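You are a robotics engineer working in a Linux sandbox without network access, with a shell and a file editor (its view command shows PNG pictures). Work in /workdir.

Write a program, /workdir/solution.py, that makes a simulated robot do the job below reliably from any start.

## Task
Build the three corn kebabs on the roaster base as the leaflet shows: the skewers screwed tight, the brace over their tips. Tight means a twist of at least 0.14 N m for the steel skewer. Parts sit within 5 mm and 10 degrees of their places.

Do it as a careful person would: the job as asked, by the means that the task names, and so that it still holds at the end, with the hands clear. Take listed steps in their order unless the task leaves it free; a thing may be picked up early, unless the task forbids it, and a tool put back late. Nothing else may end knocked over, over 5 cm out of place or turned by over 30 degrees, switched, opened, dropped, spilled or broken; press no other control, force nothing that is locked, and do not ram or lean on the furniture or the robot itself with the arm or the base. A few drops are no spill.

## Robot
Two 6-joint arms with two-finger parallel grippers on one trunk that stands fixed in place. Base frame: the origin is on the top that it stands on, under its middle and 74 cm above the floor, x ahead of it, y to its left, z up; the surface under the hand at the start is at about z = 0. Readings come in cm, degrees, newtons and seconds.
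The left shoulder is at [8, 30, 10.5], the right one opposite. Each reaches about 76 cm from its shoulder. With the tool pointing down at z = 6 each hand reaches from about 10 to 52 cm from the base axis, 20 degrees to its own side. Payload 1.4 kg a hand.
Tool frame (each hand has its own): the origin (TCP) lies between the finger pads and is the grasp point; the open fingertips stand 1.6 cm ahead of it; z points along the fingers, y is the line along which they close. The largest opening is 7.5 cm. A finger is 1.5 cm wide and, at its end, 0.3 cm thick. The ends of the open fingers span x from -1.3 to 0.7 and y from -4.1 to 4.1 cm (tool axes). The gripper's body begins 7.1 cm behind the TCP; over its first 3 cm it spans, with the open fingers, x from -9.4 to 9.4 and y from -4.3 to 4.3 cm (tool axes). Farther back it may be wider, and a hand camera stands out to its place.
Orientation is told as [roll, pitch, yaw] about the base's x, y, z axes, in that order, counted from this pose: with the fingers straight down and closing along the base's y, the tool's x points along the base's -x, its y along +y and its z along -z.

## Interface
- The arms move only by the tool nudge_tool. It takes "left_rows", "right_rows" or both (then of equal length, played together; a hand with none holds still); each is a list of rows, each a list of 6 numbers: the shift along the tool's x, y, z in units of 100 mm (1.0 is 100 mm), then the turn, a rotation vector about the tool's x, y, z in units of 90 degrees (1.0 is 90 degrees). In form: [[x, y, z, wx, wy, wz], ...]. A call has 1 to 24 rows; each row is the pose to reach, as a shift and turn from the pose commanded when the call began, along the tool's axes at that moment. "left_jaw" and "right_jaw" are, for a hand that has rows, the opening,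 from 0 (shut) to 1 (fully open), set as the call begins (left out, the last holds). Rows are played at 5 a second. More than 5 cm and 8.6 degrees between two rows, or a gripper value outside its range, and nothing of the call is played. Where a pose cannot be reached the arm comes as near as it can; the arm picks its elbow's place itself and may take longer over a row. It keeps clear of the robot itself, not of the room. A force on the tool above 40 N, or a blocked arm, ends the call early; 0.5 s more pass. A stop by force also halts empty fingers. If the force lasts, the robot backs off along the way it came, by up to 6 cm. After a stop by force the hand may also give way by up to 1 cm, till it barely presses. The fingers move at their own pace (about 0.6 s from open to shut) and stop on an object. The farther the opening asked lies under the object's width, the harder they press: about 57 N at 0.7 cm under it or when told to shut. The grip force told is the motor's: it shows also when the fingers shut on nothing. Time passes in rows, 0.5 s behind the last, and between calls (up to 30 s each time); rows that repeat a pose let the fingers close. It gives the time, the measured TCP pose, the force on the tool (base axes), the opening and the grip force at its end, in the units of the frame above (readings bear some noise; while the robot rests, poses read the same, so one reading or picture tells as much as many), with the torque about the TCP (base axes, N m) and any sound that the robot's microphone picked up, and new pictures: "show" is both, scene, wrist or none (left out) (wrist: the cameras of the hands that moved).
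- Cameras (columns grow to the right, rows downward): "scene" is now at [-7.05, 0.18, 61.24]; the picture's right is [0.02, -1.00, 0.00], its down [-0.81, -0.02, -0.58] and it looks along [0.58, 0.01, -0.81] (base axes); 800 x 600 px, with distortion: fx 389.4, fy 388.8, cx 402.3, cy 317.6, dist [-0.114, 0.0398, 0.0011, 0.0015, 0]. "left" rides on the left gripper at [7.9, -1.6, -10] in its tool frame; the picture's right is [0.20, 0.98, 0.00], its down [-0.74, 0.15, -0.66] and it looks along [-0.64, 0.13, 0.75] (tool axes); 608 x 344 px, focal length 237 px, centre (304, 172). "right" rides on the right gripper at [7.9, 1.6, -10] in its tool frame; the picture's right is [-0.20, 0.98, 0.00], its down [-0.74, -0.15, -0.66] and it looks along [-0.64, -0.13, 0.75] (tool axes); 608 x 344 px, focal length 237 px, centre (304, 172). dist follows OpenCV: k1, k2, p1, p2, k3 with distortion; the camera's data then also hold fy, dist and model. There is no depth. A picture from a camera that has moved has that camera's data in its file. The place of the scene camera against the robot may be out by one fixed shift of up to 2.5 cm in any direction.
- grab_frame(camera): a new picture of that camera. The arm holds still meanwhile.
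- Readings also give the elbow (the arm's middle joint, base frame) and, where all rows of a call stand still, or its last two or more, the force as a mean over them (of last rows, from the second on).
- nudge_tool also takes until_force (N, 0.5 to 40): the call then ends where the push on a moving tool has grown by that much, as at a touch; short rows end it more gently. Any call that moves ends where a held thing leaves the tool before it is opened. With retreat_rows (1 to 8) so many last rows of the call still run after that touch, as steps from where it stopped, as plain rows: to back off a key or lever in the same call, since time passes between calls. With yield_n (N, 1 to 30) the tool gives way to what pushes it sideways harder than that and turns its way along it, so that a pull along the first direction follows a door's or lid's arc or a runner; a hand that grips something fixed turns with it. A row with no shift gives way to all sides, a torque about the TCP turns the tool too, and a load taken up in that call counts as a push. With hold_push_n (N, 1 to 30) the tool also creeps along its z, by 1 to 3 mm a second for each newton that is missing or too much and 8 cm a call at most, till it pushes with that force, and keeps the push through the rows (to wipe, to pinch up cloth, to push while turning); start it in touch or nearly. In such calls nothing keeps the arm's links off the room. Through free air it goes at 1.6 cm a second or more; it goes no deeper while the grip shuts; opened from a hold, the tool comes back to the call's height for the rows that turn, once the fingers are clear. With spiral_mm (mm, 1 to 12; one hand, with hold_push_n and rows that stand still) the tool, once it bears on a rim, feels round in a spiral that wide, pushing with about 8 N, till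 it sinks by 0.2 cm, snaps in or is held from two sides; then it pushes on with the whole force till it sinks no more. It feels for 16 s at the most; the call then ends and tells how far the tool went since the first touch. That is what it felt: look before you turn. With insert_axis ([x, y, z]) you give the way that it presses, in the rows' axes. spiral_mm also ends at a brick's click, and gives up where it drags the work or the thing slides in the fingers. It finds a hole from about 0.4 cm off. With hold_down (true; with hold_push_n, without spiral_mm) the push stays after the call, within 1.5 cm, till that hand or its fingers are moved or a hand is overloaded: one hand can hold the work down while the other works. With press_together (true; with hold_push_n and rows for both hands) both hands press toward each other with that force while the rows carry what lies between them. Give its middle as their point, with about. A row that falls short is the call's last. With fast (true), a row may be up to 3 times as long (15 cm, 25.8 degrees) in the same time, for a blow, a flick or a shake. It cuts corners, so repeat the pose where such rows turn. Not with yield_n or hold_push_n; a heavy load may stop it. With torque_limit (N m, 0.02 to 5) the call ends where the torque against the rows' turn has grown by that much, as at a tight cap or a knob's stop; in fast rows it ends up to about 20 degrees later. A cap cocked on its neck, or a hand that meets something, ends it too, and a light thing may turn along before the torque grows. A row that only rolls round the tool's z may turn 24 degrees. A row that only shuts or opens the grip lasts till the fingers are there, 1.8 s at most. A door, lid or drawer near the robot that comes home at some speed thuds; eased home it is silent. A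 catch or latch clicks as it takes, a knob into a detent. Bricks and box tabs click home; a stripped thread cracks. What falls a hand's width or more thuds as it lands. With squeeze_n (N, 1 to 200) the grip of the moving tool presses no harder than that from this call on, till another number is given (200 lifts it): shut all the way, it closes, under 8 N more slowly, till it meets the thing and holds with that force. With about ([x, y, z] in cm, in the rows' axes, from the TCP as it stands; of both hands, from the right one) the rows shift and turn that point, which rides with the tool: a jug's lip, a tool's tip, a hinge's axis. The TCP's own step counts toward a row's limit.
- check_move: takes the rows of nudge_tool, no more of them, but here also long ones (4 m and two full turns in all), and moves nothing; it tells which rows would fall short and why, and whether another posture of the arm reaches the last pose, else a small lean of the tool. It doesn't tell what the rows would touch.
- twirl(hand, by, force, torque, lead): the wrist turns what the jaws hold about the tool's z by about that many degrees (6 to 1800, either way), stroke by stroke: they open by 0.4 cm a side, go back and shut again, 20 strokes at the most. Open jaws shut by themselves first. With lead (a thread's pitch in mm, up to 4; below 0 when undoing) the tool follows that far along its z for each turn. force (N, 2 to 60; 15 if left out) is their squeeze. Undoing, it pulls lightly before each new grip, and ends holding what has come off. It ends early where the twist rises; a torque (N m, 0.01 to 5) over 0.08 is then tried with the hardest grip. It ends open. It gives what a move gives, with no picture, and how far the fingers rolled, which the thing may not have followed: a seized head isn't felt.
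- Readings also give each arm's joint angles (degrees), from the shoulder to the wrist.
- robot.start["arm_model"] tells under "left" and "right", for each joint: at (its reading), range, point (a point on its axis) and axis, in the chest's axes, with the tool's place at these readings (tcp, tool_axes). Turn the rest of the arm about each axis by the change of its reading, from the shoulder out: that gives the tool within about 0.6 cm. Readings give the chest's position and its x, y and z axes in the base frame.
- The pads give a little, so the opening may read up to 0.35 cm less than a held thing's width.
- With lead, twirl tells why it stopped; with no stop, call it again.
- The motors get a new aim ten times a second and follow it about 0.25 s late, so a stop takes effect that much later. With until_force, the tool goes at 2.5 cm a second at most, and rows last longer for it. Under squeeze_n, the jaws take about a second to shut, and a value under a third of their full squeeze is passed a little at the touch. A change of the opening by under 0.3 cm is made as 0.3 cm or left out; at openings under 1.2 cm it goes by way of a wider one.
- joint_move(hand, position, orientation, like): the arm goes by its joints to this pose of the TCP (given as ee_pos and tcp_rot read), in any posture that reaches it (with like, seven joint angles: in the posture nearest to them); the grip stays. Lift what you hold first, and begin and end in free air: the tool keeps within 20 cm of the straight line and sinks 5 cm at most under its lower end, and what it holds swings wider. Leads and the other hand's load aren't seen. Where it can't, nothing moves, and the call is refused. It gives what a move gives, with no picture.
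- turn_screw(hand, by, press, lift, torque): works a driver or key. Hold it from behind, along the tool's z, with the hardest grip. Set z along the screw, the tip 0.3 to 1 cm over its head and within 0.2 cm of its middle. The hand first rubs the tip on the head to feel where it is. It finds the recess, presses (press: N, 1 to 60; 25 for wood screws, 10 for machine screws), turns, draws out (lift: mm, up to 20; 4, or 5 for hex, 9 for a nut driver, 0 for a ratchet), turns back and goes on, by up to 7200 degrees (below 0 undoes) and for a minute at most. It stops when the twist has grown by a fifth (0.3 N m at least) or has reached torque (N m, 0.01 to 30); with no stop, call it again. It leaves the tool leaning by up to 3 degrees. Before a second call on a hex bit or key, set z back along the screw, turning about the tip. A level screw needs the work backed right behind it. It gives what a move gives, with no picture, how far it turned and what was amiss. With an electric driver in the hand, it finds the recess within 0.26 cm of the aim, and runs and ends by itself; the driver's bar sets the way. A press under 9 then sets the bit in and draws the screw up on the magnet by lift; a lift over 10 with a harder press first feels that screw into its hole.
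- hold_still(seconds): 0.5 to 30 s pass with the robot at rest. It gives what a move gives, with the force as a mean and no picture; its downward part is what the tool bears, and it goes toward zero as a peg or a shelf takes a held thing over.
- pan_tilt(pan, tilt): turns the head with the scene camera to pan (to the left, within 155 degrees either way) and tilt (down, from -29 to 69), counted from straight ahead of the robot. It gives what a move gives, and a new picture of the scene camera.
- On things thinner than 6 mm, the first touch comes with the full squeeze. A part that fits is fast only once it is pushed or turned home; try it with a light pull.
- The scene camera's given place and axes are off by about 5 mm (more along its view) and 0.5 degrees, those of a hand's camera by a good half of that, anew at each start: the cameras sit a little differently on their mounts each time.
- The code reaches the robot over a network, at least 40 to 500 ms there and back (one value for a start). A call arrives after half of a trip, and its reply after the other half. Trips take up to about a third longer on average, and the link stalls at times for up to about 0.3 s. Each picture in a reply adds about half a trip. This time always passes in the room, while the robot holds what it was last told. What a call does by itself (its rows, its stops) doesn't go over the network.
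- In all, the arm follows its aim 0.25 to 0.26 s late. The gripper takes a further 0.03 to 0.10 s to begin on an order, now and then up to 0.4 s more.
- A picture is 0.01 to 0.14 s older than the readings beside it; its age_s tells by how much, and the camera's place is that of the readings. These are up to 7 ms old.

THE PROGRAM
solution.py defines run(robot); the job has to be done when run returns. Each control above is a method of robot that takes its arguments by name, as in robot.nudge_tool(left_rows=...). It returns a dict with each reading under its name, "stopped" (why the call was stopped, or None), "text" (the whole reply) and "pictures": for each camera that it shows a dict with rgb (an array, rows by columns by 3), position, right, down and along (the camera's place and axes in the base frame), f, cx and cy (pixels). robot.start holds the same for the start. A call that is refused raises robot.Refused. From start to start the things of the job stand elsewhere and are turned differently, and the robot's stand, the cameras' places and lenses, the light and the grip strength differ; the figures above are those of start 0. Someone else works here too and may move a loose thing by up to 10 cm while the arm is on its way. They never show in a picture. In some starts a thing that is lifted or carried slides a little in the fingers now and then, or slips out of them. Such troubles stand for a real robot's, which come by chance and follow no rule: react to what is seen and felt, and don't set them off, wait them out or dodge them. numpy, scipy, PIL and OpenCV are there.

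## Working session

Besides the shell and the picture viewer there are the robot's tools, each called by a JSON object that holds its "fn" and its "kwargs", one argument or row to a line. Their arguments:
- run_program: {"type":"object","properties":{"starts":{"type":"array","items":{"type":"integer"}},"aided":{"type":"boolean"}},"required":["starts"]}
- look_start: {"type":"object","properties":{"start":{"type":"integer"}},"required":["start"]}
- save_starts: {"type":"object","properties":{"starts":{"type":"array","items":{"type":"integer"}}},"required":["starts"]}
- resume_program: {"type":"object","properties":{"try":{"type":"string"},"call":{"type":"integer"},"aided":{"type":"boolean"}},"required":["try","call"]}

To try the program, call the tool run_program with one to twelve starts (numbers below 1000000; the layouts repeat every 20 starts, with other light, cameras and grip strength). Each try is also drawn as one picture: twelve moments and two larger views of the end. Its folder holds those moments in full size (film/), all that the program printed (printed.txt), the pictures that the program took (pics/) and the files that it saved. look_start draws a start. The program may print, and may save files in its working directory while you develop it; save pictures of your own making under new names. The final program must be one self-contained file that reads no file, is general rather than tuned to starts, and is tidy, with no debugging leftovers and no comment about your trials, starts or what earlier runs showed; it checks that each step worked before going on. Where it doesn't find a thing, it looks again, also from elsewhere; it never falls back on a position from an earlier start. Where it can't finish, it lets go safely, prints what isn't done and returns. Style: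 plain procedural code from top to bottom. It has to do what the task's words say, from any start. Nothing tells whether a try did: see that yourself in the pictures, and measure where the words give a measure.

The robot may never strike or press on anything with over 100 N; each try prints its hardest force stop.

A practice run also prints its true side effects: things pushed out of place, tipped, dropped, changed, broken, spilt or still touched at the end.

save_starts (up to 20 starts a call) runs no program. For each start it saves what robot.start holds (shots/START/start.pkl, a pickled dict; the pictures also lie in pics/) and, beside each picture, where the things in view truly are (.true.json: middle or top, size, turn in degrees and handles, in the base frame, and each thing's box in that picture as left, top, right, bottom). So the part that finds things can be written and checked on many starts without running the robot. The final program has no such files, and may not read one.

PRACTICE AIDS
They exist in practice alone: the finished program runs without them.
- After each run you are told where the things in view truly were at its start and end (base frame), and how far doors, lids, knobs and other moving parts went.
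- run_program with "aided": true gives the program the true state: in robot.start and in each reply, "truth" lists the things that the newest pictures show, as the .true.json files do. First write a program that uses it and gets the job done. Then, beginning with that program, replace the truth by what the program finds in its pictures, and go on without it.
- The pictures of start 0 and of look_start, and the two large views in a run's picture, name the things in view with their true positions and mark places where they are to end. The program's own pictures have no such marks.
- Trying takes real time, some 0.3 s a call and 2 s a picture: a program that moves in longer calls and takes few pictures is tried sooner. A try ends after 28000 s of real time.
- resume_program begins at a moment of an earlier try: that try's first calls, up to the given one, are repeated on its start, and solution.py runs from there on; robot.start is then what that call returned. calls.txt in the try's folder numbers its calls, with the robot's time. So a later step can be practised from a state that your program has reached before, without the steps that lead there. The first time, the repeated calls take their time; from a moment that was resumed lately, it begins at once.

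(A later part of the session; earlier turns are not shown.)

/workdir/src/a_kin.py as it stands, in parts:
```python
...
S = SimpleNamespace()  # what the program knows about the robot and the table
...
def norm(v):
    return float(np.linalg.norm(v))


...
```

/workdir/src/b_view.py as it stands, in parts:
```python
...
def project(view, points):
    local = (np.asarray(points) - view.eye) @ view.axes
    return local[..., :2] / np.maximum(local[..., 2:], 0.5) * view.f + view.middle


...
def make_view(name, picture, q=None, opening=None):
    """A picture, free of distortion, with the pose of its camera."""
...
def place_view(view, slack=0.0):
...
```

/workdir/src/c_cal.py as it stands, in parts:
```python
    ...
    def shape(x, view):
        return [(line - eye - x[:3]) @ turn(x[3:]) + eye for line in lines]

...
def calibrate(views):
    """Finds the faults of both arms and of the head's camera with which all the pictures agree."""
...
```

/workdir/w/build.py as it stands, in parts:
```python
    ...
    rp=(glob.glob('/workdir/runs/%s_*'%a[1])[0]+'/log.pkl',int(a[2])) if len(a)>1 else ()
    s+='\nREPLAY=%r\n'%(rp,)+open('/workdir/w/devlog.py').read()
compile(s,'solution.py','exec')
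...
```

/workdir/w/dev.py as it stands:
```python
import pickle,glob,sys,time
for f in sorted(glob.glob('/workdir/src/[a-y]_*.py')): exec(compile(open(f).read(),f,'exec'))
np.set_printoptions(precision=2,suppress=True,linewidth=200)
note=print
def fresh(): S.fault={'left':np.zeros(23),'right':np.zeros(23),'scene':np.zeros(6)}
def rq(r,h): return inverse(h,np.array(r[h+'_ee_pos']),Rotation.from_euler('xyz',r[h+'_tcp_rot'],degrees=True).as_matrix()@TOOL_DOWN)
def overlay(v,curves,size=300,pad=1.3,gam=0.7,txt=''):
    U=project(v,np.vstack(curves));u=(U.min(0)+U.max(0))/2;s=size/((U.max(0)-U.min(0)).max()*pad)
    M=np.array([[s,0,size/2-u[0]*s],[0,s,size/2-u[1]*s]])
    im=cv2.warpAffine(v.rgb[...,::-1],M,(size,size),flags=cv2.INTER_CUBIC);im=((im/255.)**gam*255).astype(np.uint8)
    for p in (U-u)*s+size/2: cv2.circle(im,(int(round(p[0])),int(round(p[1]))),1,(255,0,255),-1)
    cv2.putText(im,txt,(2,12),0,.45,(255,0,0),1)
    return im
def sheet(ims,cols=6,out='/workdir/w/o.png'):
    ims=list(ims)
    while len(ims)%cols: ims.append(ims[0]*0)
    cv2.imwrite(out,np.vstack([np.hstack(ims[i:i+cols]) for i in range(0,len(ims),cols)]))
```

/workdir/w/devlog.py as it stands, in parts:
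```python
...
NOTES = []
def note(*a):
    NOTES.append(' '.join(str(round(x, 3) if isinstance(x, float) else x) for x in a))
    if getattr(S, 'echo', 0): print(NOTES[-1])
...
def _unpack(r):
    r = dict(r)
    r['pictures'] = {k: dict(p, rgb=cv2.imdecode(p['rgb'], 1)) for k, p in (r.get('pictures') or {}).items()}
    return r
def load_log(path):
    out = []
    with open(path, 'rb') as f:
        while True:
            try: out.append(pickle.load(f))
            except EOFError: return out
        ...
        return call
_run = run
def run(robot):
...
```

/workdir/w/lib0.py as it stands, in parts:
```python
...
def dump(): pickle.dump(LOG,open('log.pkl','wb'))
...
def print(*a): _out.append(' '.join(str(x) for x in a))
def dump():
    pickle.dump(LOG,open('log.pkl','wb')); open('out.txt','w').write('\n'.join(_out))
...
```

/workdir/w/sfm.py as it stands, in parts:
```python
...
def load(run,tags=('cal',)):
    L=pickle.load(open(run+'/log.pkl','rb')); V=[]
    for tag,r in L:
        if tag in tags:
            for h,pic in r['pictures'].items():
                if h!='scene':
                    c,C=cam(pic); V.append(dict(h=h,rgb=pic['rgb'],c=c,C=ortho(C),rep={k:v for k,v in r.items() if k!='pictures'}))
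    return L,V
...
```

```bash
cd /workdir; ls -d runs/*; for d in runs/01[0-3]*; do cat $d/out.txt; tail -1 $d/calls.txt; stat -c '%w %y' $d/log.pkl; done
```

```text
runs/002_start0
runs/003_start0
runs/004_start0
runs/005_start0
runs/006_start0
runs/007_start0
runs/008_start0
runs/009_start0
runs/010_start0
runs/010_start1
runs/010_start2
runs/010_start4
cpu 1.461
69 110.4 s grab_frame
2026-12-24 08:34:01.030623876 +0000 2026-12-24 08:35:25.046627420 +0000
cpu 1.403
69 111.5 s grab_frame
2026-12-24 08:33:59.706623820 +0000 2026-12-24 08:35:22.690627321 +0000
cpu 1.42
69 92.3 s grab_frame
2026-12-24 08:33:56.734623695 +0000 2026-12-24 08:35:10.817037502 +0000
cpu 1.433
69 108.6 s grab_frame
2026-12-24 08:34:00.850623869 +0000 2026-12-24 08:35:25.254627429 +0000
```

```bash
cd /workdir
(while true; do free -m | sed -n 2p; pgrep -fc solution; sleep 20; done > /tmp/mem.txt 2>&1 &)
```

```text
(no output)
```

{"fn": "run_program", "kwargs": {
  "starts": [5,6,7,8,9,10,11,12,13,14,15,16],
  "aided": true
}}

```text
start 5: the program ran to its end; ended at 100 s after 69 calls; force stops 0; side effects: none; picture: runs/011_start5/film.png
truly, at the start (base frame, cm): roaster base middle [40.0, -0.5, 1.2], turned -98.0 degrees; corn wheel middle [23.2, 36.4, 2.0], turned 20.0 degrees; corn wheel middle [34.8, 42.5, 1.1], turned -62.0 degrees; corn wheel middle [19.3, 19.7, 1.1], turned 117.0 degrees; zucchini round middle [30.9, -25.2, 2.1], turned -96.0 degrees; zucchini round middle [18.2, -23.7, 0.9], turned 158.0 degrees; zucchini round middle [50.0, -20.3, 1.6], turned 86.0 degrees; sausage round middle [36.0, -26.5, 2.2], turned -90.0 degrees; sausage round middle [49.6, -36.3, 1.7], turned -117.0 degrees; corn wheel middle [23.4, 29.6, 2.1],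 turned -10.0 degrees; corn wheel middle [35.1, 27.4, 2.3], turned -88.0 degrees; corn wheel middle [42.9, 21.9, 2.3], turned 120.0 degrees; skewer brace middle [47.0, 40.0, 3.2], turned -14.0 degrees; steel skewer middle [44.0, -18.7, 8.0], turned -90.0 degrees; steel skewer middle [44.0, -26.5, 8.0], turned -90.0 degrees; steel skewer middle [44.0, -34.3, 8.0], turned -90.0 degrees
truly, at the end (base frame, cm): roaster base middle [40.0, -0.5, 1.2], turned -98.0 degrees; corn wheel middle [23.2, 36.4, 2.0], turned 20.0 degrees; corn wheel middle [34.8, 42.5, 1.1], turned -62.0 degrees; corn wheel middle [19.3, 19.7, 1.1], turned 117.0 degrees; zucchini round middle [30.9, -25.2, 2.1], turned -96.0 degrees; zucchini round middle [18.2, -23.7, 0.9], turned 158.0 degrees; zucchini round middle [50.0, -20.3, 1.6], turned 86.0 degrees; sausage round middle [22.6, -41.2, 1.0], turned -131.0 degrees; sausage round middle [36.0, -26.5, 2.2], turned -90.0 degrees; sausage round middle [49.6, -36.3, 1.7], turned -117.0 degrees; corn wheel middle [23.4, 29.6, 2.1], turned -10.0 degrees; corn wheel middle [35.1, 27.4, 2.3], turned -88.0 degrees; corn wheel middle [42.9, 21.9, 2.3], turned 120.0 degrees; skewer brace middle [47.0, 40.0, 3.2], turned -14.0 degrees; steel skewer middle [44.0, -18.7, 8.0], turned -90.0 degrees; steel skewer middle [44.0, -26.5, 8.0], turned -90.0 degrees

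start 6: the program ran to its end; ended at 84 s after 69 calls; force stops 0; side effects: none; picture: runs/011_start6/film.png
truly, at the start (base frame, cm): roaster base middle [32.7, 18.5, 1.2], turned -90.0 degrees; corn wheel middle [43.1, 33.6, 2.3], turned 60.0 degrees; corn wheel middle [27.3, 36.8, 2.3], turned -76.0 degrees; zucchini round middle [15.0, 3.7, 0.9], turned -164.0 degrees; zucchini round middle [23.2, -17.0, 2.1], turned 163.0 degrees; zucchini round middle [33.3, -14.6, 2.1], turned -21.0 degrees; sausage round middle [46.7, -8.0, 1.0], turned -21.0 degrees; sausage round middle [31.0, -6.5, 2.2], turned -90.0 degrees; sausage round middle [22.3, -22.9, 1.0], turned 81.0 degrees; corn wheel middle [36.7, 58.5, 1.8], turned -102.0 degrees; corn wheel middle [29.4, 45.0, 2.3], turned -90.0 degrees; corn wheel middle [14.3, 48.7, 1.1], turned -82.0 degrees; skewer brace middle [39.6, 45.0, 3.2], turned -90.0 degrees; steel skewer middle [39.0, 1.3, 8.0], turned -90.0 degrees; steel skewer middle [39.0, -6.5, 8.0], turned -90.0 degrees; steel skewer middle [39.0, -14.3, 8.0], turned -90.0 degrees
truly, at the end (base frame, cm): roaster base middle [32.7, 18.5, 1.2], turned -90.0 degrees; corn wheel middle [43.1, 33.6, 2.3], turned 60.0 degrees; corn wheel middle [15.0, 37.3, 1.1], turned -101.0 degrees; corn wheel middle [27.3, 36.8, 2.3], turned -76.0 degrees; zucchini round middle [15.0, 3.7, 0.9], turned -164.0 degrees; zucchini round middle [23.2, -17.0, 2.1], turned 163.0 degrees; zucchini round middle [33.3, -14.6, 2.1], turned -21.0 degrees; sausage round middle [46.7, -8.0, 1.0], turned -21.0 degrees; sausage round middle [31.0, -6.5, 2.2], turned -90.0 degrees; sausage round middle [22.3, -22.9, 1.0], turned 81.0 degrees;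 corn wheel middle [36.7, 58.5, 1.8], turned -102.0 degrees; corn wheel middle [29.4, 45.0, 2.3], turned -90.0 degrees; skewer brace middle [39.6, 45.0, 3.2], turned -90.0 degrees; steel skewer middle [39.0, 1.3, 8.0], turned -90.0 degrees; steel skewer middle [39.0, -6.5, 8.0], turned -90.0 degrees; steel skewer middle [39.0, -14.3, 8.0], turned -90.0 degrees

start 7: the program ran to its end; ended at 98 s after 69 calls; force stops 0; side effects: none; picture: runs/011_start7/film.png
truly, at the start (base frame, cm): roaster base middle [37.5, -6.0, 1.2], turned -90.0 degrees; corn wheel middle [39.1, 9.4, 2.3], turned -53.0 degrees; corn wheel middle [18.8, 18.0, 1.1], turned -146.0 degrees; corn wheel middle [33.1, 26.4, 2.3], turned -79.0 degrees; zucchini round middle [23.2, -21.2, 2.1], turned 41.0 degrees; zucchini round middle [34.0, -22.8, 2.1], turned 8.0 degrees; zucchini round middle [27.8, -27.5, 2.1], turned -155.0 degrees; sausage round middle [32.6, 5.5, 1.5], turned 2.0 degrees; sausage round middle [34.9, -32.0, 2.2], turned -86.0 degrees; sausage round middle [52.0, -36.3, 1.0], turned -55.0 degrees; corn wheel middle [19.4, 28.8, 1.1], turned -7.0 degrees; corn wheel middle [34.4, 20.0, 2.3], turned -90.0 degrees; corn wheel middle [31.0, 37.3, 1.1], turned 167.0 degrees; skewer brace middle [46.7, 30.4, 3.2], turned -47.0 degrees; steel skewer middle [42.4, -23.7, 8.0], turned -86.0 degrees; steel skewer middle [42.8, -31.5, 8.0], turned -87.0 degrees
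truly, at the end (base frame, cm): roaster base middle [37.5, -6.0, 1.2], turned -90.0 degrees; corn wheel middle [39.1, 9.4, 2.3], turned -53.0 degrees; corn wheel middle [18.8, 18.0, 1.1], turned -146.0 degrees; corn wheel middle [33.1, 26.4, 2.3], turned -79.0 degrees; zucchini round middle [23.2, -21.2, 2.1], turned 41.0 degrees; zucchini round middle [34.0, -22.8, 2.1], turned 8.0 degrees; zucchini round middle [27.8, -27.5, 2.1], turned -155.0 degrees; sausage round middle [32.6, 5.5, 1.5], turned 2.0 degrees; sausage round middle [34.9, -32.0, 2.2], turned -86.0 degrees; sausage round middle [52.0, -36.3, 1.0], turned -55.0 degrees; corn wheel middle [19.4, 28.8, 1.1], turned -7.0 degrees; corn wheel middle [34.4, 20.0, 2.3], turned -90.0 degrees; corn wheel middle [31.0, 37.3, 1.1], turned 167.0 degrees; skewer brace middle [46.7, 30.4, 3.2], turned -47.0 degrees; steel skewer middle [42.4, -23.7, 8.0], turned -86.0 degrees; steel skewer middle [42.8, -31.5, 8.0], turned -87.0 degrees

start 8: the program ran to its end; ended at 97 s after 69 calls; force stops 0; side effects: none; picture: runs/011_start8/film.png
truly, at the start (base frame, cm): roaster base middle [37.1, 0.6, 1.2], turned -90.0 degrees; corn wheel middle [41.3, 36.7, 2.3], turned -68.0 degrees; corn wheel middle [31.8, 40.7, 1.1], turned -108.0 degrees; corn wheel middle [23.9, 41.4, 1.1], turned 109.0 degrees; zucchini round middle [26.7, -12.7, 1.8], turned 91.0 degrees; zucchini round middle [18.7, -23.8, 0.9], turned 97.0 degrees; zucchini round middle [31.1, -27.9, 2.1], turned 59.0 degrees; sausage round middle [32.6, -17.5, 2.2], turned 35.0 degrees; sausage round middle [37.7, -26.0, 2.2], turned -100.0 degrees; sausage round middle [17.0, -16.1, 1.0], turned 123.0 degrees; corn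 wheel middle [25.2, 26.3, 2.3], turned -102.0 degrees; corn wheel middle [33.3, 26.3, 2.3], turned -90.0 degrees; corn wheel middle [20.8, 14.8, 1.8], turned -87.0 degrees; skewer brace middle [43.5, 26.3, 3.2], turned -90.0 degrees; steel skewer middle [46.9, -19.8, 8.0], turned -100.0 degrees; steel skewer middle [45.6, -27.4, 8.0], turned -100.0 degrees
truly, at the end (base frame, cm): roaster base middle [37.1, 0.6, 1.2], turned -90.0 degrees; corn wheel middle [41.3, 36.7, 2.3], turned -68.0 degrees; corn wheel middle [31.8, 40.7, 1.1], turned -108.0 degrees; corn wheel middle [23.9, 41.4, 1.1], turned 109.0 degrees; zucchini round middle [26.7, -12.7, 1.8], turned 91.0 degrees; zucchini round middle [18.7, -23.8, 0.9], turned 97.0 degrees; zucchini round middle [31.1, -27.9, 2.1], turned 59.0 degrees; sausage round middle [32.6, -17.5, 2.2], turned 35.0 degrees; sausage round middle [37.7, -26.0, 2.2], turned -100.0 degrees; sausage round middle [17.0, -16.1, 1.0], turned 123.0 degrees; corn wheel middle [25.2, 26.3, 2.3], turned -102.0 degrees; corn wheel middle [33.3, 26.3, 2.3], turned -90.0 degrees; corn wheel middle [20.8, 14.8, 1.8], turned -87.0 degrees; skewer brace middle [43.5, 26.3, 3.2], turned -90.0 degrees; steel skewer middle [46.9, -19.8, 8.0], turned -100.0 degrees; steel skewer middle [45.6, -27.4, 8.0], turned -100.0 degrees

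start 9: the program ran to its end; ended at 99 s after 69 calls; force stops 0; side effects: none; picture: runs/011_start9/film.png
truly, at the start (base frame, cm): roaster base middle [36.6, 5.6, 1.2], turned -89.0 degrees; corn wheel middle [18.5, 23.6, 1.1], turned 103.0 degrees; corn wheel middle [45.2, 40.7, 2.3], turned 115.0 degrees; corn wheel middle [33.7, 46.2, 1.1], turned 12.0 degrees; zucchini round middle [33.8, -28.4, 2.1], turned 132.0 degrees; zucchini round middle [52.7, -30.0, 0.9], turned 15.0 degrees; zucchini round middle [23.9, -22.6, 2.1], turned 104.0 degrees; sausage round middle [35.4, -9.8, 2.2], turned -22.0 degrees; sausage round middle [34.3, -21.2, 2.2], turned -89.0 degrees; sausage round middle [26.0, -37.7, 1.0], turned 34.0 degrees; corn wheel middle [18.8, 32.2, 1.1], turned -143.0 degrees; corn wheel middle [34.4, 30.0, 2.3], turned -90.0 degrees; skewer brace middle [44.6, 30.0, 3.2], turned -90.0 degrees; steel skewer middle [42.2, -13.2, 8.0], turned -89.0 degrees; steel skewer middle [42.3, -21.0, 8.0], turned -89.0 degrees; steel skewer middle [42.5, -28.9, 8.0], turned -89.0 degrees
truly, at the end (base frame, cm): roaster base middle [36.6, 5.6, 1.2], turned -89.0 degrees; corn wheel middle [18.5, 23.6, 1.1], turned 103.0 degrees; corn wheel middle [45.2, 40.7, 2.3], turned 115.0 degrees; corn wheel middle [33.7, 46.2, 1.1], turned 12.0 degrees; zucchini round middle [33.8, -28.4, 2.1], turned 132.0 degrees; zucchini round middle [52.7, -30.0, 0.9], turned 15.0 degrees; zucchini round middle [23.9, -22.6, 2.1], turned 104.0 degrees; sausage round middle [35.4, -9.8, 2.2], turned -22.0 degrees; sausage round middle [34.3, -21.2, 2.2], turned -89.0 degrees; sausage round middle [26.0, -37.7, 1.0], turned 34.0 degrees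; corn wheel middle [18.8, 32.2, 1.1], turned -143.0 degrees; corn wheel middle [34.4, 30.0, 2.3], turned -90.0 degrees; corn wheel middle [19.6, 43.6, 1.1], turned 92.0 degrees; skewer brace middle [44.6, 30.0, 3.2], turned -90.0 degrees; steel skewer middle [42.2, -13.2, 8.0], turned -89.0 degrees; steel skewer middle [42.3, -21.0, 8.0], turned -89.0 degrees

start 10: the program ran to its end; ended at 84 s after 69 calls; force stops 0; side effects: none; picture: runs/011_start10/film.png
truly, at the start (base frame, cm): roaster base middle [39.6, 13.5, 1.2], turned -91.0 degrees; corn wheel middle [21.9, 52.4, 1.1], turned 132.0 degrees; corn wheel middle [17.9, 26.2, 1.1], turned -123.0 degrees; corn wheel middle [42.6, 52.4, 1.8], turned 62.0 degrees; zucchini round middle [34.1, -21.2, 2.1], turned -166.0 degrees; zucchini round middle [34.7, -4.1, 2.1], turned -169.0 degrees; zucchini round middle [26.8, -26.9, 1.5], turned -65.0 degrees; sausage round middle [49.9, -15.1, 1.6], turned -57.0 degrees; sausage round middle [35.5, -12.4, 2.2], turned -86.0 degrees; sausage round middle [20.6, -1.0, 1.5], turned 91.0 degrees; corn wheel middle [29.7, 28.3, 2.3], turned -106.0 degrees; corn wheel middle [34.7, 39.3, 2.3], turned -94.0 degrees; corn wheel middle [22.7, 37.7, 1.9], turned 74.0 degrees; skewer brace middle [45.4, 33.1, 3.2], turned -60.0 degrees; steel skewer middle [43.0, -4.1, 8.0], turned -86.0 degrees; steel skewer middle [43.5, -11.8, 8.0], turned -86.0 degrees
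truly, at the end (base frame, cm): roaster base middle [39.6, 13.5, 1.2], turned -91.0 degrees; corn wheel middle [21.9, 52.4, 1.1], turned 132.0 degrees; corn wheel middle [17.9, 26.2, 1.1], turned -123.0 degrees; corn wheel middle [42.6, 52.4, 1.8], turned 62.0 degrees; zucchini round middle [34.1, -21.2, 2.1], turned -166.0 degrees; zucchini round middle [34.7, -4.1, 2.1], turned -169.0 degrees; zucchini round middle [26.8, -26.9, 1.5], turned -65.0 degrees; sausage round middle [49.9, -15.1, 1.6], turned -57.0 degrees; sausage round middle [35.5, -12.4, 2.2], turned -86.0 degrees; sausage round middle [20.6, -1.0, 1.5], turned 91.0 degrees; corn wheel middle [29.7, 28.3, 2.3], turned -106.0 degrees; corn wheel middle [34.7, 39.3, 2.3], turned -94.0 degrees; corn wheel middle [22.7, 37.7, 1.9], turned 74.0 degrees; skewer brace middle [45.4, 33.1, 3.2], turned -60.0 degrees; steel skewer middle [43.0, -4.1, 8.0], turned -86.0 degrees; steel skewer middle [43.5, -11.8, 8.0], turned -86.0 degrees

start 11: the program ran to its end; ended at 96 s after 69 calls; force stops 0; side effects: none; picture: runs/011_start11/film.png
truly, at the start (base frame, cm): roaster base middle [39.5, 12.5, 1.2], turned -93.0 degrees; corn wheel middle [27.3, 54.6, 1.1], turned 26.0 degrees; corn wheel middle [25.5, 30.0, 2.3], turned 34.0 degrees; zucchini round middle [18.4, -21.5, 0.9], turned 4.0 degrees; zucchini round middle [19.0, -5.0, 0.9], turned -31.0 degrees; zucchini round middle [27.5, -24.5, 1.7], turned 13.0 degrees; sausage round middle [26.7, -12.2, 2.2], turned -139.0 degrees; sausage round middle [36.0, -11.5, 2.2], turned -90.0 degrees; sausage round middle [34.4, -17.6, 2.2], turned -124.0 degrees; corn wheel middle [49.1, 28.4, 2.3], turned -64.0 degrees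; corn wheel middle [34.4, 40.0, 2.3], turned -90.0 degrees; corn wheel middle [27.2, 40.9, 2.3], turned 40.0 degrees; skewer brace middle [38.5, 52.4, 3.2], turned -110.0 degrees; steel skewer middle [44.0, -3.7, 8.0], turned -90.0 degrees; steel skewer middle [44.0, -11.5, 8.0], turned -90.0 degrees; steel skewer middle [44.0, -19.3, 8.0], turned -90.0 degrees
truly, at the end (base frame, cm): roaster base middle [39.5, 12.5, 1.2], turned -93.0 degrees; corn wheel middle [27.3, 54.6, 1.1], turned 26.0 degrees; corn wheel middle [25.5, 30.0, 2.3], turned 34.0 degrees; corn wheel middle [19.4, 40.8, 1.1], turned -130.0 degrees; zucchini round middle [18.4, -21.5, 0.9], turned 4.0 degrees; zucchini round middle [19.0, -5.0, 0.9], turned -31.0 degrees; zucchini round middle [27.5, -24.5, 1.7], turned 13.0 degrees; sausage round middle [26.7, -12.2, 2.2], turned -139.0 degrees; sausage round middle [36.0, -11.5, 2.2], turned -90.0 degrees; sausage round middle [34.4, -17.6, 2.2], turned -124.0 degrees; corn wheel middle [49.1, 28.4, 2.3], turned -64.0 degrees; corn wheel middle [34.4, 40.0, 2.3], turned -90.0 degrees; corn wheel middle [27.2, 40.9, 2.3], turned 40.0 degrees; skewer brace middle [38.5, 52.4, 3.2], turned -110.0 degrees; steel skewer middle [44.0, -3.7, 8.0], turned -90.0 degrees; steel skewer middle [44.0, -11.5, 8.0], turned -90.0 degrees

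start 12: the program ran to its end; ended at 82 s after 69 calls; force stops 0; side effects: none; picture: runs/011_start12/film.png
truly, at the start (base frame, cm): roaster base middle [37.7, -6.8, 1.2], turned -91.0 degrees; corn wheel middle [20.4, 29.8, 1.1], turned 98.0 degrees; corn wheel middle [18.5, 19.8, 1.1], turned -122.0 degrees; corn wheel middle [34.7, 26.9, 2.3], turned 119.0 degrees; zucchini round middle [32.0, -21.8, 2.1], turned 70.0 degrees; zucchini round middle [16.9, -18.9, 0.9], turned -27.0 degrees; sausage round middle [27.2, -29.0, 2.2], turned -107.0 degrees; sausage round middle [36.0, -31.5, 2.2], turned -90.0 degrees; sausage round middle [50.3, -27.1, 1.0], turned 161.0 degrees; corn wheel middle [27.7, 37.4, 1.1], turned 179.0 degrees; corn wheel middle [34.4, 20.0, 2.3], turned -90.0 degrees; corn wheel middle [27.6, 24.9, 2.3], turned -88.0 degrees; skewer brace middle [47.6, 16.3, 3.2], turned -90.0 degrees; steel skewer middle [44.0, -23.7, 8.0], turned -90.0 degrees; steel skewer middle [44.0, -31.5, 8.0], turned -90.0 degrees; steel skewer middle [44.0, -39.3, 8.0], turned -90.0 degrees
truly, at the end (base frame, cm): roaster base middle [37.7, -6.8, 1.2], turned -91.0 degrees; corn wheel middle [20.4, 29.8, 1.1], turned 98.0 degrees; corn wheel middle [18.5, 19.8, 1.1], turned -122.0 degrees; corn wheel middle [34.7, 26.9, 2.3], turned 119.0 degrees; zucchini round middle [32.0, -21.8, 2.1], turned 70.0 degrees; zucchini round middle [16.9, -18.9, 0.9], turned -27.0 degrees; zucchini round middle [23.9, -45.4, 1.5], turned 161.0 degrees; sausage round middle [27.2, -29.0, 2.2], turned -107.0 degrees; sausage round middle [36.0, -31.5, 2.2], turned -90.0 degrees; sausage round middle [50.3, -27.1, 1.0], turned 161.0 degrees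; corn wheel middle [27.7, 37.4, 1.1], turned 179.0 degrees; corn wheel middle [34.4, 20.0, 2.3], turned -90.0 degrees; corn wheel middle [27.6, 24.9, 2.3], turned -88.0 degrees; skewer brace middle [47.6, 16.3, 3.2], turned -90.0 degrees; steel skewer middle [44.0, -23.7, 8.0], turned -90.0 degrees; steel skewer middle [44.0, -31.5, 8.0], turned -90.0 degrees

start 13: the program ran to its end; ended at 96 s after 69 calls; force stops 0; side effects: none; picture: runs/011_start13/film.png
truly, at the start (base frame, cm): roaster base middle [38.2, 7.8, 1.2], turned -93.0 degrees; corn wheel middle [39.5, 51.0, 1.1], turned -168.0 degrees; corn wheel middle [34.1, 26.7, 2.3], turned 70.0 degrees; zucchini round middle [25.9, -12.5, 2.1], turned -78.0 degrees; zucchini round middle [49.9, -13.0, 1.7], turned 168.0 degrees; zucchini round middle [29.8, -31.4, 0.9], turned 90.0 degrees; sausage round middle [20.7, 20.7, 1.0], turned -81.0 degrees; sausage round middle [36.4, -17.0, 2.2], turned -88.0 degrees; sausage round middle [16.9, -5.8, 1.0], turned -154.0 degrees; corn wheel middle [31.3, 46.7, 2.3], turned -141.0 degrees; corn wheel middle [34.4, 35.0, 2.3], turned -90.0 degrees; corn wheel middle [26.3, 35.4, 2.3], turned -67.0 degrees; skewer brace middle [47.5, 38.8, 3.2], turned -100.0 degrees; steel skewer middle [44.1, -8.9, 8.0], turned -88.0 degrees; steel skewer middle [44.4, -16.7, 8.0], turned -88.0 degrees; steel skewer middle [44.7, -24.5, 8.0], turned -88.0 degrees
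truly, at the end (base frame, cm): roaster base middle [38.2, 7.8, 1.2], turned -93.0 degrees; corn wheel middle [39.5, 51.0, 1.1], turned -168.0 degrees; corn wheel middle [18.8, 38.3, 1.1], turned 70.0 degrees; corn wheel middle [34.1, 26.7, 2.3], turned 70.0 degrees; zucchini round middle [25.9, -12.5, 2.1], turned -78.0 degrees; zucchini round middle [49.9, -13.0, 1.7], turned 168.0 degrees; zucchini round middle [29.8, -31.4, 0.9], turned 90.0 degrees; sausage round middle [20.7, 20.7, 1.0], turned -81.0 degrees; sausage round middle [36.4, -17.0, 2.2], turned -88.0 degrees; sausage round middle [16.9, -5.8, 1.0], turned -154.0 degrees; corn wheel middle [31.3, 46.7, 2.3], turned -141.0 degrees; corn wheel middle [34.4, 35.0, 2.3], turned -90.0 degrees; corn wheel middle [26.3, 35.4, 2.3], turned -67.0 degrees; skewer brace middle [47.5, 38.8, 3.2], turned -100.0 degrees; steel skewer middle [44.1, -8.9, 8.0], turned -88.0 degrees; steel skewer middle [44.4, -16.7, 8.0], turned -88.0 degrees

start 14: the program ran to its end; ended at 95 s after 69 calls; force stops 0; side effects: none; picture: runs/011_start14/film.png
truly, at the start (base frame, cm): roaster base middle [37.8, 15.0, 1.2], turned -99.0 degrees; corn wheel middle [48.0, 31.9, 2.3], turned -162.0 degrees; corn wheel middle [16.9, 32.5, 1.1], turned 32.0 degrees; corn wheel middle [23.7, 32.7, 2.3], turned 0.0 degrees; zucchini round middle [18.6, -19.9, 0.9], turned 57.0 degrees; zucchini round middle [26.6, -27.9, 0.9], turned 142.0 degrees; zucchini round middle [50.2, -13.1, 1.5], turned -110.0 degrees; sausage round middle [17.3, -11.3, 1.0], turned -99.0 degrees; sausage round middle [36.0, -11.5, 2.2], turned -90.0 degrees; sausage round middle [49.6, -20.3, 1.7], turned -164.0 degrees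; corn wheel middle [36.2, 55.8, 1.1], turned 138.0 degrees; corn wheel middle [34.4, 40.0, 2.3], turned -90.0 degrees; corn wheel middle [33.8, 30.6, 2.3], turned -105.0 degrees; skewer brace middle [48.1, 44.7, 3.2], turned -143.0 degrees; steel skewer middle [44.0, -3.7, 8.0], turned -90.0 degrees; steel skewer middle [44.0, -11.5, 8.0], turned -90.0 degrees
truly, at the end (base frame, cm): roaster base middle [37.8, 15.0, 1.2], turned -99.0 degrees; corn wheel middle [48.0, 31.9, 2.3], turned -162.0 degrees; corn wheel middle [16.9, 32.5, 1.1], turned 32.0 degrees; corn wheel middle [23.7, 32.7, 2.3], turned 0.0 degrees; zucchini round middle [18.6, -19.9, 0.9], turned 57.0 degrees; zucchini round middle [26.6, -27.9, 0.9], turned 142.0 degrees; zucchini round middle [50.2, -13.1, 1.5], turned -110.0 degrees; sausage round middle [17.3, -11.3, 1.0], turned -99.0 degrees; sausage round middle [36.0, -11.5, 2.2], turned -90.0 degrees; sausage round middle [49.6, -20.3, 1.7], turned -164.0 degrees; corn wheel middle [36.2, 55.8, 1.1], turned 138.0 degrees; corn wheel middle [34.4, 40.0, 2.3], turned -90.0 degrees; corn wheel middle [33.8, 30.6, 2.3], turned -105.0 degrees; skewer brace middle [48.1, 44.7, 3.2], turned -143.0 degrees; steel skewer middle [44.0, -3.7, 8.0], turned -90.0 degrees; steel skewer middle [44.0, -11.5, 8.0], turned -90.0 degrees

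start 15: the program ran to its end; ended at 85 s after 69 calls; force stops 0; side effects: none; picture: runs/011_start15/film.png
truly, at the start (base frame, cm): roaster base middle [41.3, -4.6, 1.2], turned -88.0 degrees; corn wheel middle [34.0, 12.3, 2.3], turned 157.0 degrees; corn wheel middle [42.9, 14.0, 2.3], turned 173.0 degrees; corn wheel middle [18.4, 10.4, 1.1], turned 42.0 degrees; zucchini round middle [28.8, -40.6, 2.1], turned 49.0 degrees; zucchini round middle [21.1, -20.3, 0.9], turned -83.0 degrees; zucchini round middle [38.5, -39.1, 2.1], turned 60.0 degrees; sausage round middle [20.1, -28.9, 1.0], turned -12.0 degrees; sausage round middle [36.0, -31.5, 2.2], turned -90.0 degrees; sausage round middle [52.1, -40.1, 1.0], turned -172.0 degrees; corn wheel middle [31.2, 29.4, 2.3], turned -19.0 degrees; corn wheel middle [34.4, 20.0, 2.3], turned -90.0 degrees; corn wheel middle [34.6, 37.0, 1.1], turned 27.0 degrees; skewer brace middle [49.9, 24.5, 3.5], turned 83.0 degrees; steel skewer middle [44.0, -23.7, 8.0], turned -90.0 degrees; steel skewer middle [43.9, -31.5, 8.0], turned -94.0 degrees
truly, at the end (base frame, cm): roaster base middle [41.3, -4.6, 1.2], turned -88.0 degrees; corn wheel middle [34.0, 12.3, 2.3], turned 157.0 degrees; corn wheel middle [42.9, 14.0, 2.3], turned 173.0 degrees; corn wheel middle [18.4, 10.4, 1.1], turned 42.0 degrees; zucchini round middle [28.8, -40.6, 2.1], turned 49.0 degrees; zucchini round middle [21.1, -20.3, 0.9], turned -83.0 degrees; zucchini round middle [38.5, -39.1, 2.1], turned 60.0 degrees; sausage round middle [20.1, -28.9, 1.0], turned -12.0 degrees; sausage round middle [36.0, -31.5, 2.2], turned -90.0 degrees; sausage round middle [52.1, -40.1, 1.0], turned -172.0 degrees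; corn wheel middle [31.2, 29.4, 2.3], turned -19.0 degrees; corn wheel middle [34.4, 20.0, 2.3], turned -90.0 degrees; corn wheel middle [34.6, 37.0, 1.1], turned 27.0 degrees; skewer brace middle [49.9, 24.5, 3.5], turned 83.0 degrees; steel skewer middle [44.0, -23.7, 8.0], turned -90.0 degrees; steel skewer middle [43.9, -31.5, 8.0], turned -94.0 degrees

start 16: the program ran to its end; ended at 106 s after 69 calls; force stops 0; side effects: none; picture: runs/011_start16/film.png
truly, at the start (base frame, cm): roaster base middle [39.4, 9.9, 1.2], turned -91.0 degrees; corn wheel middle [27.3, 40.3, 2.3], turned 84.0 degrees; corn wheel middle [17.4, 22.1, 1.1], turned -112.0 degrees; corn wheel middle [17.8, 46.7, 1.1], turned -135.0 degrees; zucchini round middle [23.2, -6.1, 2.1], turned -14.0 degrees; zucchini round middle [25.3, -30.1, 0.9], turned 47.0 degrees; zucchini round middle [48.7, -18.5, 1.7], turned -10.0 degrees; sausage round middle [18.6, -16.0, 1.0], turned 56.0 degrees; sausage round middle [35.2, -15.9, 2.2], turned -90.0 degrees; sausage round middle [29.5, -14.9, 2.2], turned -129.0 degrees; corn wheel middle [30.4, 52.6, 1.1], turned -1.0 degrees; corn wheel middle [35.7, 36.2, 2.3], turned -92.0 degrees; corn wheel middle [43.7, 28.3, 2.3], turned 139.0 degrees; skewer brace middle [50.0, 40.2, 3.2], turned -19.0 degrees; steel skewer middle [43.3, -8.2, 8.0], turned -90.0 degrees; steel skewer middle [43.2, -16.0, 8.0], turned -90.0 degrees
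truly, at the end (base frame, cm): roaster base middle [39.4, 9.9, 1.2], turned -91.0 degrees; corn wheel middle [27.3, 40.3, 2.3], turned 84.0 degrees; corn wheel middle [17.4, 22.1, 1.1], turned -112.0 degrees; corn wheel middle [17.8, 46.7, 1.1], turned -135.0 degrees; zucchini round middle [23.2, -6.1, 2.1], turned -14.0 degrees; zucchini round middle [25.3, -30.1, 0.9], turned 47.0 degrees; zucchini round middle [48.7, -18.5, 1.7], turned -10.0 degrees; sausage round middle [18.6, -16.0, 1.0], turned 56.0 degrees; sausage round middle [35.2, -15.9, 2.2], turned -90.0 degrees; sausage round middle [29.5, -14.9, 2.2], turned -129.0 degrees; corn wheel middle [30.4, 52.6, 1.1], turned -1.0 degrees; corn wheel middle [35.7, 36.2, 2.3], turned -92.0 degrees; corn wheel middle [43.7, 28.3, 2.3], turned 139.0 degrees; skewer brace middle [50.0, 40.2, 3.2], turned -19.0 degrees; steel skewer middle [43.3, -8.2, 8.0], turned -90.0 degrees; steel skewer middle [43.2, -16.0, 8.0], turned -90.0 degrees
```

```bash
cd /workdir; cat /tmp/mem.txt; for d in runs/011*; do cat $d/out.txt | grep -v cpu;  stat -c '%w %y' $d/log.pkl | cut -c12-19,47-55; done
```

```text
Mem:            3984         348        3424          13         431        3636
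0
Mem:            3984         456        3309          13         438        3527
0
Mem:            3984         728        3012          13         463        3255
0
Mem:            3984        1033        2677          13         494        2951
0
Mem:            3984        1331        2337          13         536        2652
0
Mem:            3984        1799        1816          13         590        2185
0
Mem:            3984        1886        1664          13         656        2097
0
Mem:            3984        1698        1817          13         693        2286
0
Mem:            3984        1069        2400          13         739        2914
0
Mem:            3984        1016        2424          13         768        2967
0
08:36:15 08:37:49
08:36:12 08:37:51
08:36:49 08:38:20
08:37:28 08:38:57
08:37:27 08:38:56
08:37:24 08:38:51
08:36:10 08:38:00
08:36:41 08:38:21
08:36:49 08:38:24
08:36:52 08:38:30
08:36:16 08:37:58
08:37:32 08:39:02
```

```bash
cd /workdir; pkill -f "free -m"; pkill -f "sleep 20"; cat >> w/dev.py <<'E'
exec(open('/workdir/w/devlog.py').read().split('_run = run')[0].replace('def note(','def note2('))
def dataset(k,cal=True):
    """views of the survey of start k, truth"""
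    d=sorted(glob.glob('/workdir/runs/01[012]_start%d'%k))[0];L=load_log(d+'/log.pkl');fresh();V=[];T=[];last=L[0][2]
    for name,kw,r in L[1:]:
        if 'time' in r: last=r
        for t in r.get('truth') or []:
            if not any(t['name']==u['name'] and norm(np.array(t['centre'])-u['centre'])<1 for u in T): T.append(t)
        for h,p in _unpack(r)['pictures'].items():
            V.append(make_view(h,p,*((rq(last,h),last[h+'_width']) if h!='scene' else ())))
    if cal:
        S.fault,S.spots,poses=pickle.load(open('/workdir/w/cal/%d.pkl'%k,'rb'))
        for v,p in zip(V,poses): place_view(v);v.eye,v.axes,v.f=p
    return V,T
STARTS=[0,1,2]+list(range(4,17))
E
mkdir -p w/cal; cat > w/t.py <<'E'
exec(open('w/dev.py').read())
import resource
for k in map(int,sys.argv[1:]):
    V,T=dataset(k,False);t=time.process_time()
    ok=calibrate(V);print(k,ok,len(T),'cpu',round(time.process_time()-t,1),resource.getrusage(0).ru_maxrss//1000)
    pickle.dump((S.fault,S.spots,[(v.eye,v.axes,v.f) for v in V]),open('w/cal/%d.pkl'%k,'wb'))
    for n,f in S.fault.items(): print('   ',n[0],f[:6],f[6:10],f[10:16],f[16:22],f[22:]*100)
E
export OMP_NUM_THREADS=1 OPENBLAS_NUM_THREADS=1; (python3 w/t.py 0 1 2 4 5 6 7 8 > /tmp/a.txt 2>&1 & python3 w/t.py 9 10 11 12 13 14 15 16 > /tmp/b.txt 2>&1; wait); head -20 /tmp/a.txt; grep -hv '^ ' /tmp/a.txt /tmp/b.txt | paste - -
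```

```text
calibrated 416 spots [0.16 0.34] slack [0.08 0.03 0.02 0.02 0.03 0.02]
0 True 16 cpu 13.8 492
    l [ 0.84  0.16 -0.11  1.34 -0.99  1.72] [ 0.06 -0.01  0.39  0.42] [ 0.02  0.04 -0.02  0.02 -0.07  0.  ] [ 0.18  0.09 -0.18  0.11  0.36  0.02] [0.03]
    r [ 0.56 -0.01 -0.32 -0.15 -0.44 -2.29] [0.04 0.03 0.31 0.71] [-0.02 -0.04  0.01 -0.01  0.06  0.  ] [ 0.18  0.05 -0.12  0.12 -0.12  0.  ] [0.06]
    s [0.02 0.73 1.23 0.31 0.24 0.75] [] [] [] []
calibrated 598 spots [0.17 0.38] slack [0.1  0.03 0.03 0.03 0.04 0.03]
1 True 17 cpu 23.4 655
    l [ 1.29  0.18  0.44  2.31 -0.24 -2.72] [0.02 0.01 0.61 0.69] [ 0.03 -0.08 -0.04  0.1   0.07  0.01] [-0.09 -0.07  0.17  0.02  0.15 -0.03] [0.12]
    r [ 2.01  0.38 -0.42 -0.2  -2.42 -0.16] [ 0.04 -0.    0.18  0.37] [-0.03  0.08  0.03 -0.07 -0.09  0.01] [-0.33 -0.38 -0.01 -0.05 -0.21  0.04] [0.12]
    s [-0.61  0.45  0.46  0.11  1.21  0.98] [] [] [] []
calibrated 552 spots [0.17 0.36] slack [0.08 0.02 0.02 0.02 0.02 0.03]
2 True 16 cpu 16.7 655
    l [-0.48  0.1  -0.63 -0.98  0.54 -3.28] [ 0.06 -0.02  0.2   0.78] [-0.01 -0.07  0.01  0.01  0.1  -0.  ] [ 0.04  0.1   0.17 -0.14 -0.11  0.14] [-0.]
    r [-0.31  0.18 -0.52 -0.42 -0.05  1.24] [0.04 0.01 0.29 0.49] [ 0.    0.07 -0.02 -0.02 -0.12 -0.  ] [ 0.    0.02  0.07 -0.05 -0.01 -0.02] [-0.08]
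    s [ 2.82  0.32  0.19 -0.12  0.42 -0.22] [] [] [] []
calibrated 433 spots [0.19 0.43] slack [0.08 0.02 0.02 0.02 0.03 0.02]
4 True 16 cpu 13.8 673
    l [-0.98 -0.3  -1.04  2.03  1.47  4.24] [0.04 0.03 0.24 0.74] [-0.   -0.01  0.01  0.01  0.12 -0.  ] [ 0.03  0.2  -0.14 -0.11 -0.1  -0.09] [0.09]
    r [-0.82 -0.07 -0.26  3.09  0.64  2.17] [0.04 0.   0.35 0.66] [ 0.01  0.02 -0.01 -0.04 -0.11 -0.  ] [ 0.01 -0.16 -0.03 -0.06 -0.34  0.04] [-0.04]
    s [-1.62 -0.99  0.43  0.67  0.03 -0.07] [] [] [] []
calibrated 416 spots [0.16 0.34] slack [0.08 0.03 0.02 0.02 0.03 0.02]	0 True 16 cpu 13.8 492
calibrated 598 spots [0.17 0.38] slack [0.1  0.03 0.03 0.03 0.04 0.03]	1 True 17 cpu 23.4 655
calibrated 552 spots [0.17 0.36] slack [0.08 0.02 0.02 0.02 0.02 0.03]	2 True 16 cpu 16.7 655
calibrated 433 spots [0.19 0.43] slack [0.08 0.02 0.02 0.02 0.03 0.02]	4 True 16 cpu 13.8 673
calibrated 599 spots [0.19 0.42] slack [0.07 0.03 0.03 0.03 0.02 0.02]	5 True 17 cpu 18.6 673
calibrated 416 spots [0.17 0.36] slack [0.09 0.02 0.02 0.03 0.04 0.03]	6 True 18 cpu 15.7 673
calibrated 466 spots [0.17 0.38] slack [0.08 0.02 0.03 0.03 0.04 0.03]	7 True 16 cpu 13.8 675
calibrated 584 spots [0.19 0.4 ] slack [0.08 0.02 0.02 0.02 0.03 0.03]	8 True 16 cpu 16.5 675
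calibrated 500 spots [0.19 0.39] slack [0.1  0.03 0.02 0.03 0.04 0.03]	9 True 17 cpu 19.6 491
calibrated 380 spots [0.16 0.36] slack [0.09 0.02 0.03 0.03 0.04 0.03]	10 True 17 cpu 15.3 655
calibrated 509 spots [0.2 0.4] slack [0.1  0.02 0.02 0.03 0.03 0.03]	11 True 17 cpu 19.7 666
calibrated 553 spots [0.18 0.39] slack [0.09 0.02 0.02 0.02 0.03 0.03]	12 True 17 cpu 16.9 672
calibrated 485 spots [0.16 0.34] slack [0.08 0.03 0.03 0.03 0.03 0.03]	13 True 17 cpu 17.6 672
calibrated 506 spots [0.19 0.42] slack [0.09 0.02 0.03 0.03 0.03 0.04]	14 True 16 cpu 21.0 672
calibrated 467 spots [0.2  0.42] slack [0.09 0.02 0.02 0.03 0.02 0.02]	15 True 16 cpu 15.9 672
calibrated 533 spots [0.17 0.36] slack [0.07 0.02 0.03 0.03 0.02 0.02]	16 True 17 cpu 14.5 672
```

```bash
cd /workdir; cat > w/t2.py <<'E'
exec(open('w/dev.py').read())
def vis(v,p,m=15):
    u=project(v,p); return m<u[0]<v.rgb.shape[1]-m and m<u[1]<v.rgb.shape[0]-m and v.free[int(u[1]),int(u[0])]>0 and (p-v.eye)@v.axes[:,2]>3
def crop(v,p,r,size=100):
    u=project(v,p);s=size/(2*r*v.f/((p-v.eye)@v.axes[:,2]))
    im=cv2.warpAffine(v.rgb[...,::-1],np.array([[s,0,size/2-u[0]*s],[0,s,size/2-u[1]*s]]),(size,size),flags=cv2.INTER_CUBIC);return im
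ims=[]
for k in STARTS:
    V,T=dataset(k)
    for kind in ('corn','zucc','saus'):
        ts=sorted([t for t in T if t['name'].startswith(kind)],key=lambda t:-t['tilt'])
        for t in (ts[0],ts[-1]):
            p=np.array(t['centre']);W=sorted([v for v in V if v.name!='scene' and vis(v,p)],key=lambda v:norm(v.eye-p))
            ims.append(crop(W[0],p,4) if W else np.zeros((100,100,3),np.uint8))
        ims.append(crop(V[0],p,4))
    t=[t for t in T if 'brace' in t['name']][0];p=np.array(t['centre']);W=sorted([v for v in V if v.name!='scene' and vis(v,p)],key=lambda v:norm(v.eye-p))
    ims+=[crop(W[0],p,8),crop(V[0],p,8)]
    t=[t for t in T if 'steel' in t['name']][0];p=np.array(t['centre']);W=sorted([v for v in V if v.name!='scene' and vis(v,p-[0,0,6])],key=lambda v:norm(v.eye-p))
    ims+=[crop(W[0],p,8),crop(V[0],p,8)]
    t=[t for t in T if 'base' in t['name']][0];p=np.array(t['centre']);W=sorted([v for v in V if v.name!='scene' and vis(v,p)],key=lambda v:norm(v.eye-p))
    ims+=[crop(W[0],p,12),crop(V[0],p,12)]
sheet(ims,15)
E
python3 w/t2.py
```

```text
(no output)
```

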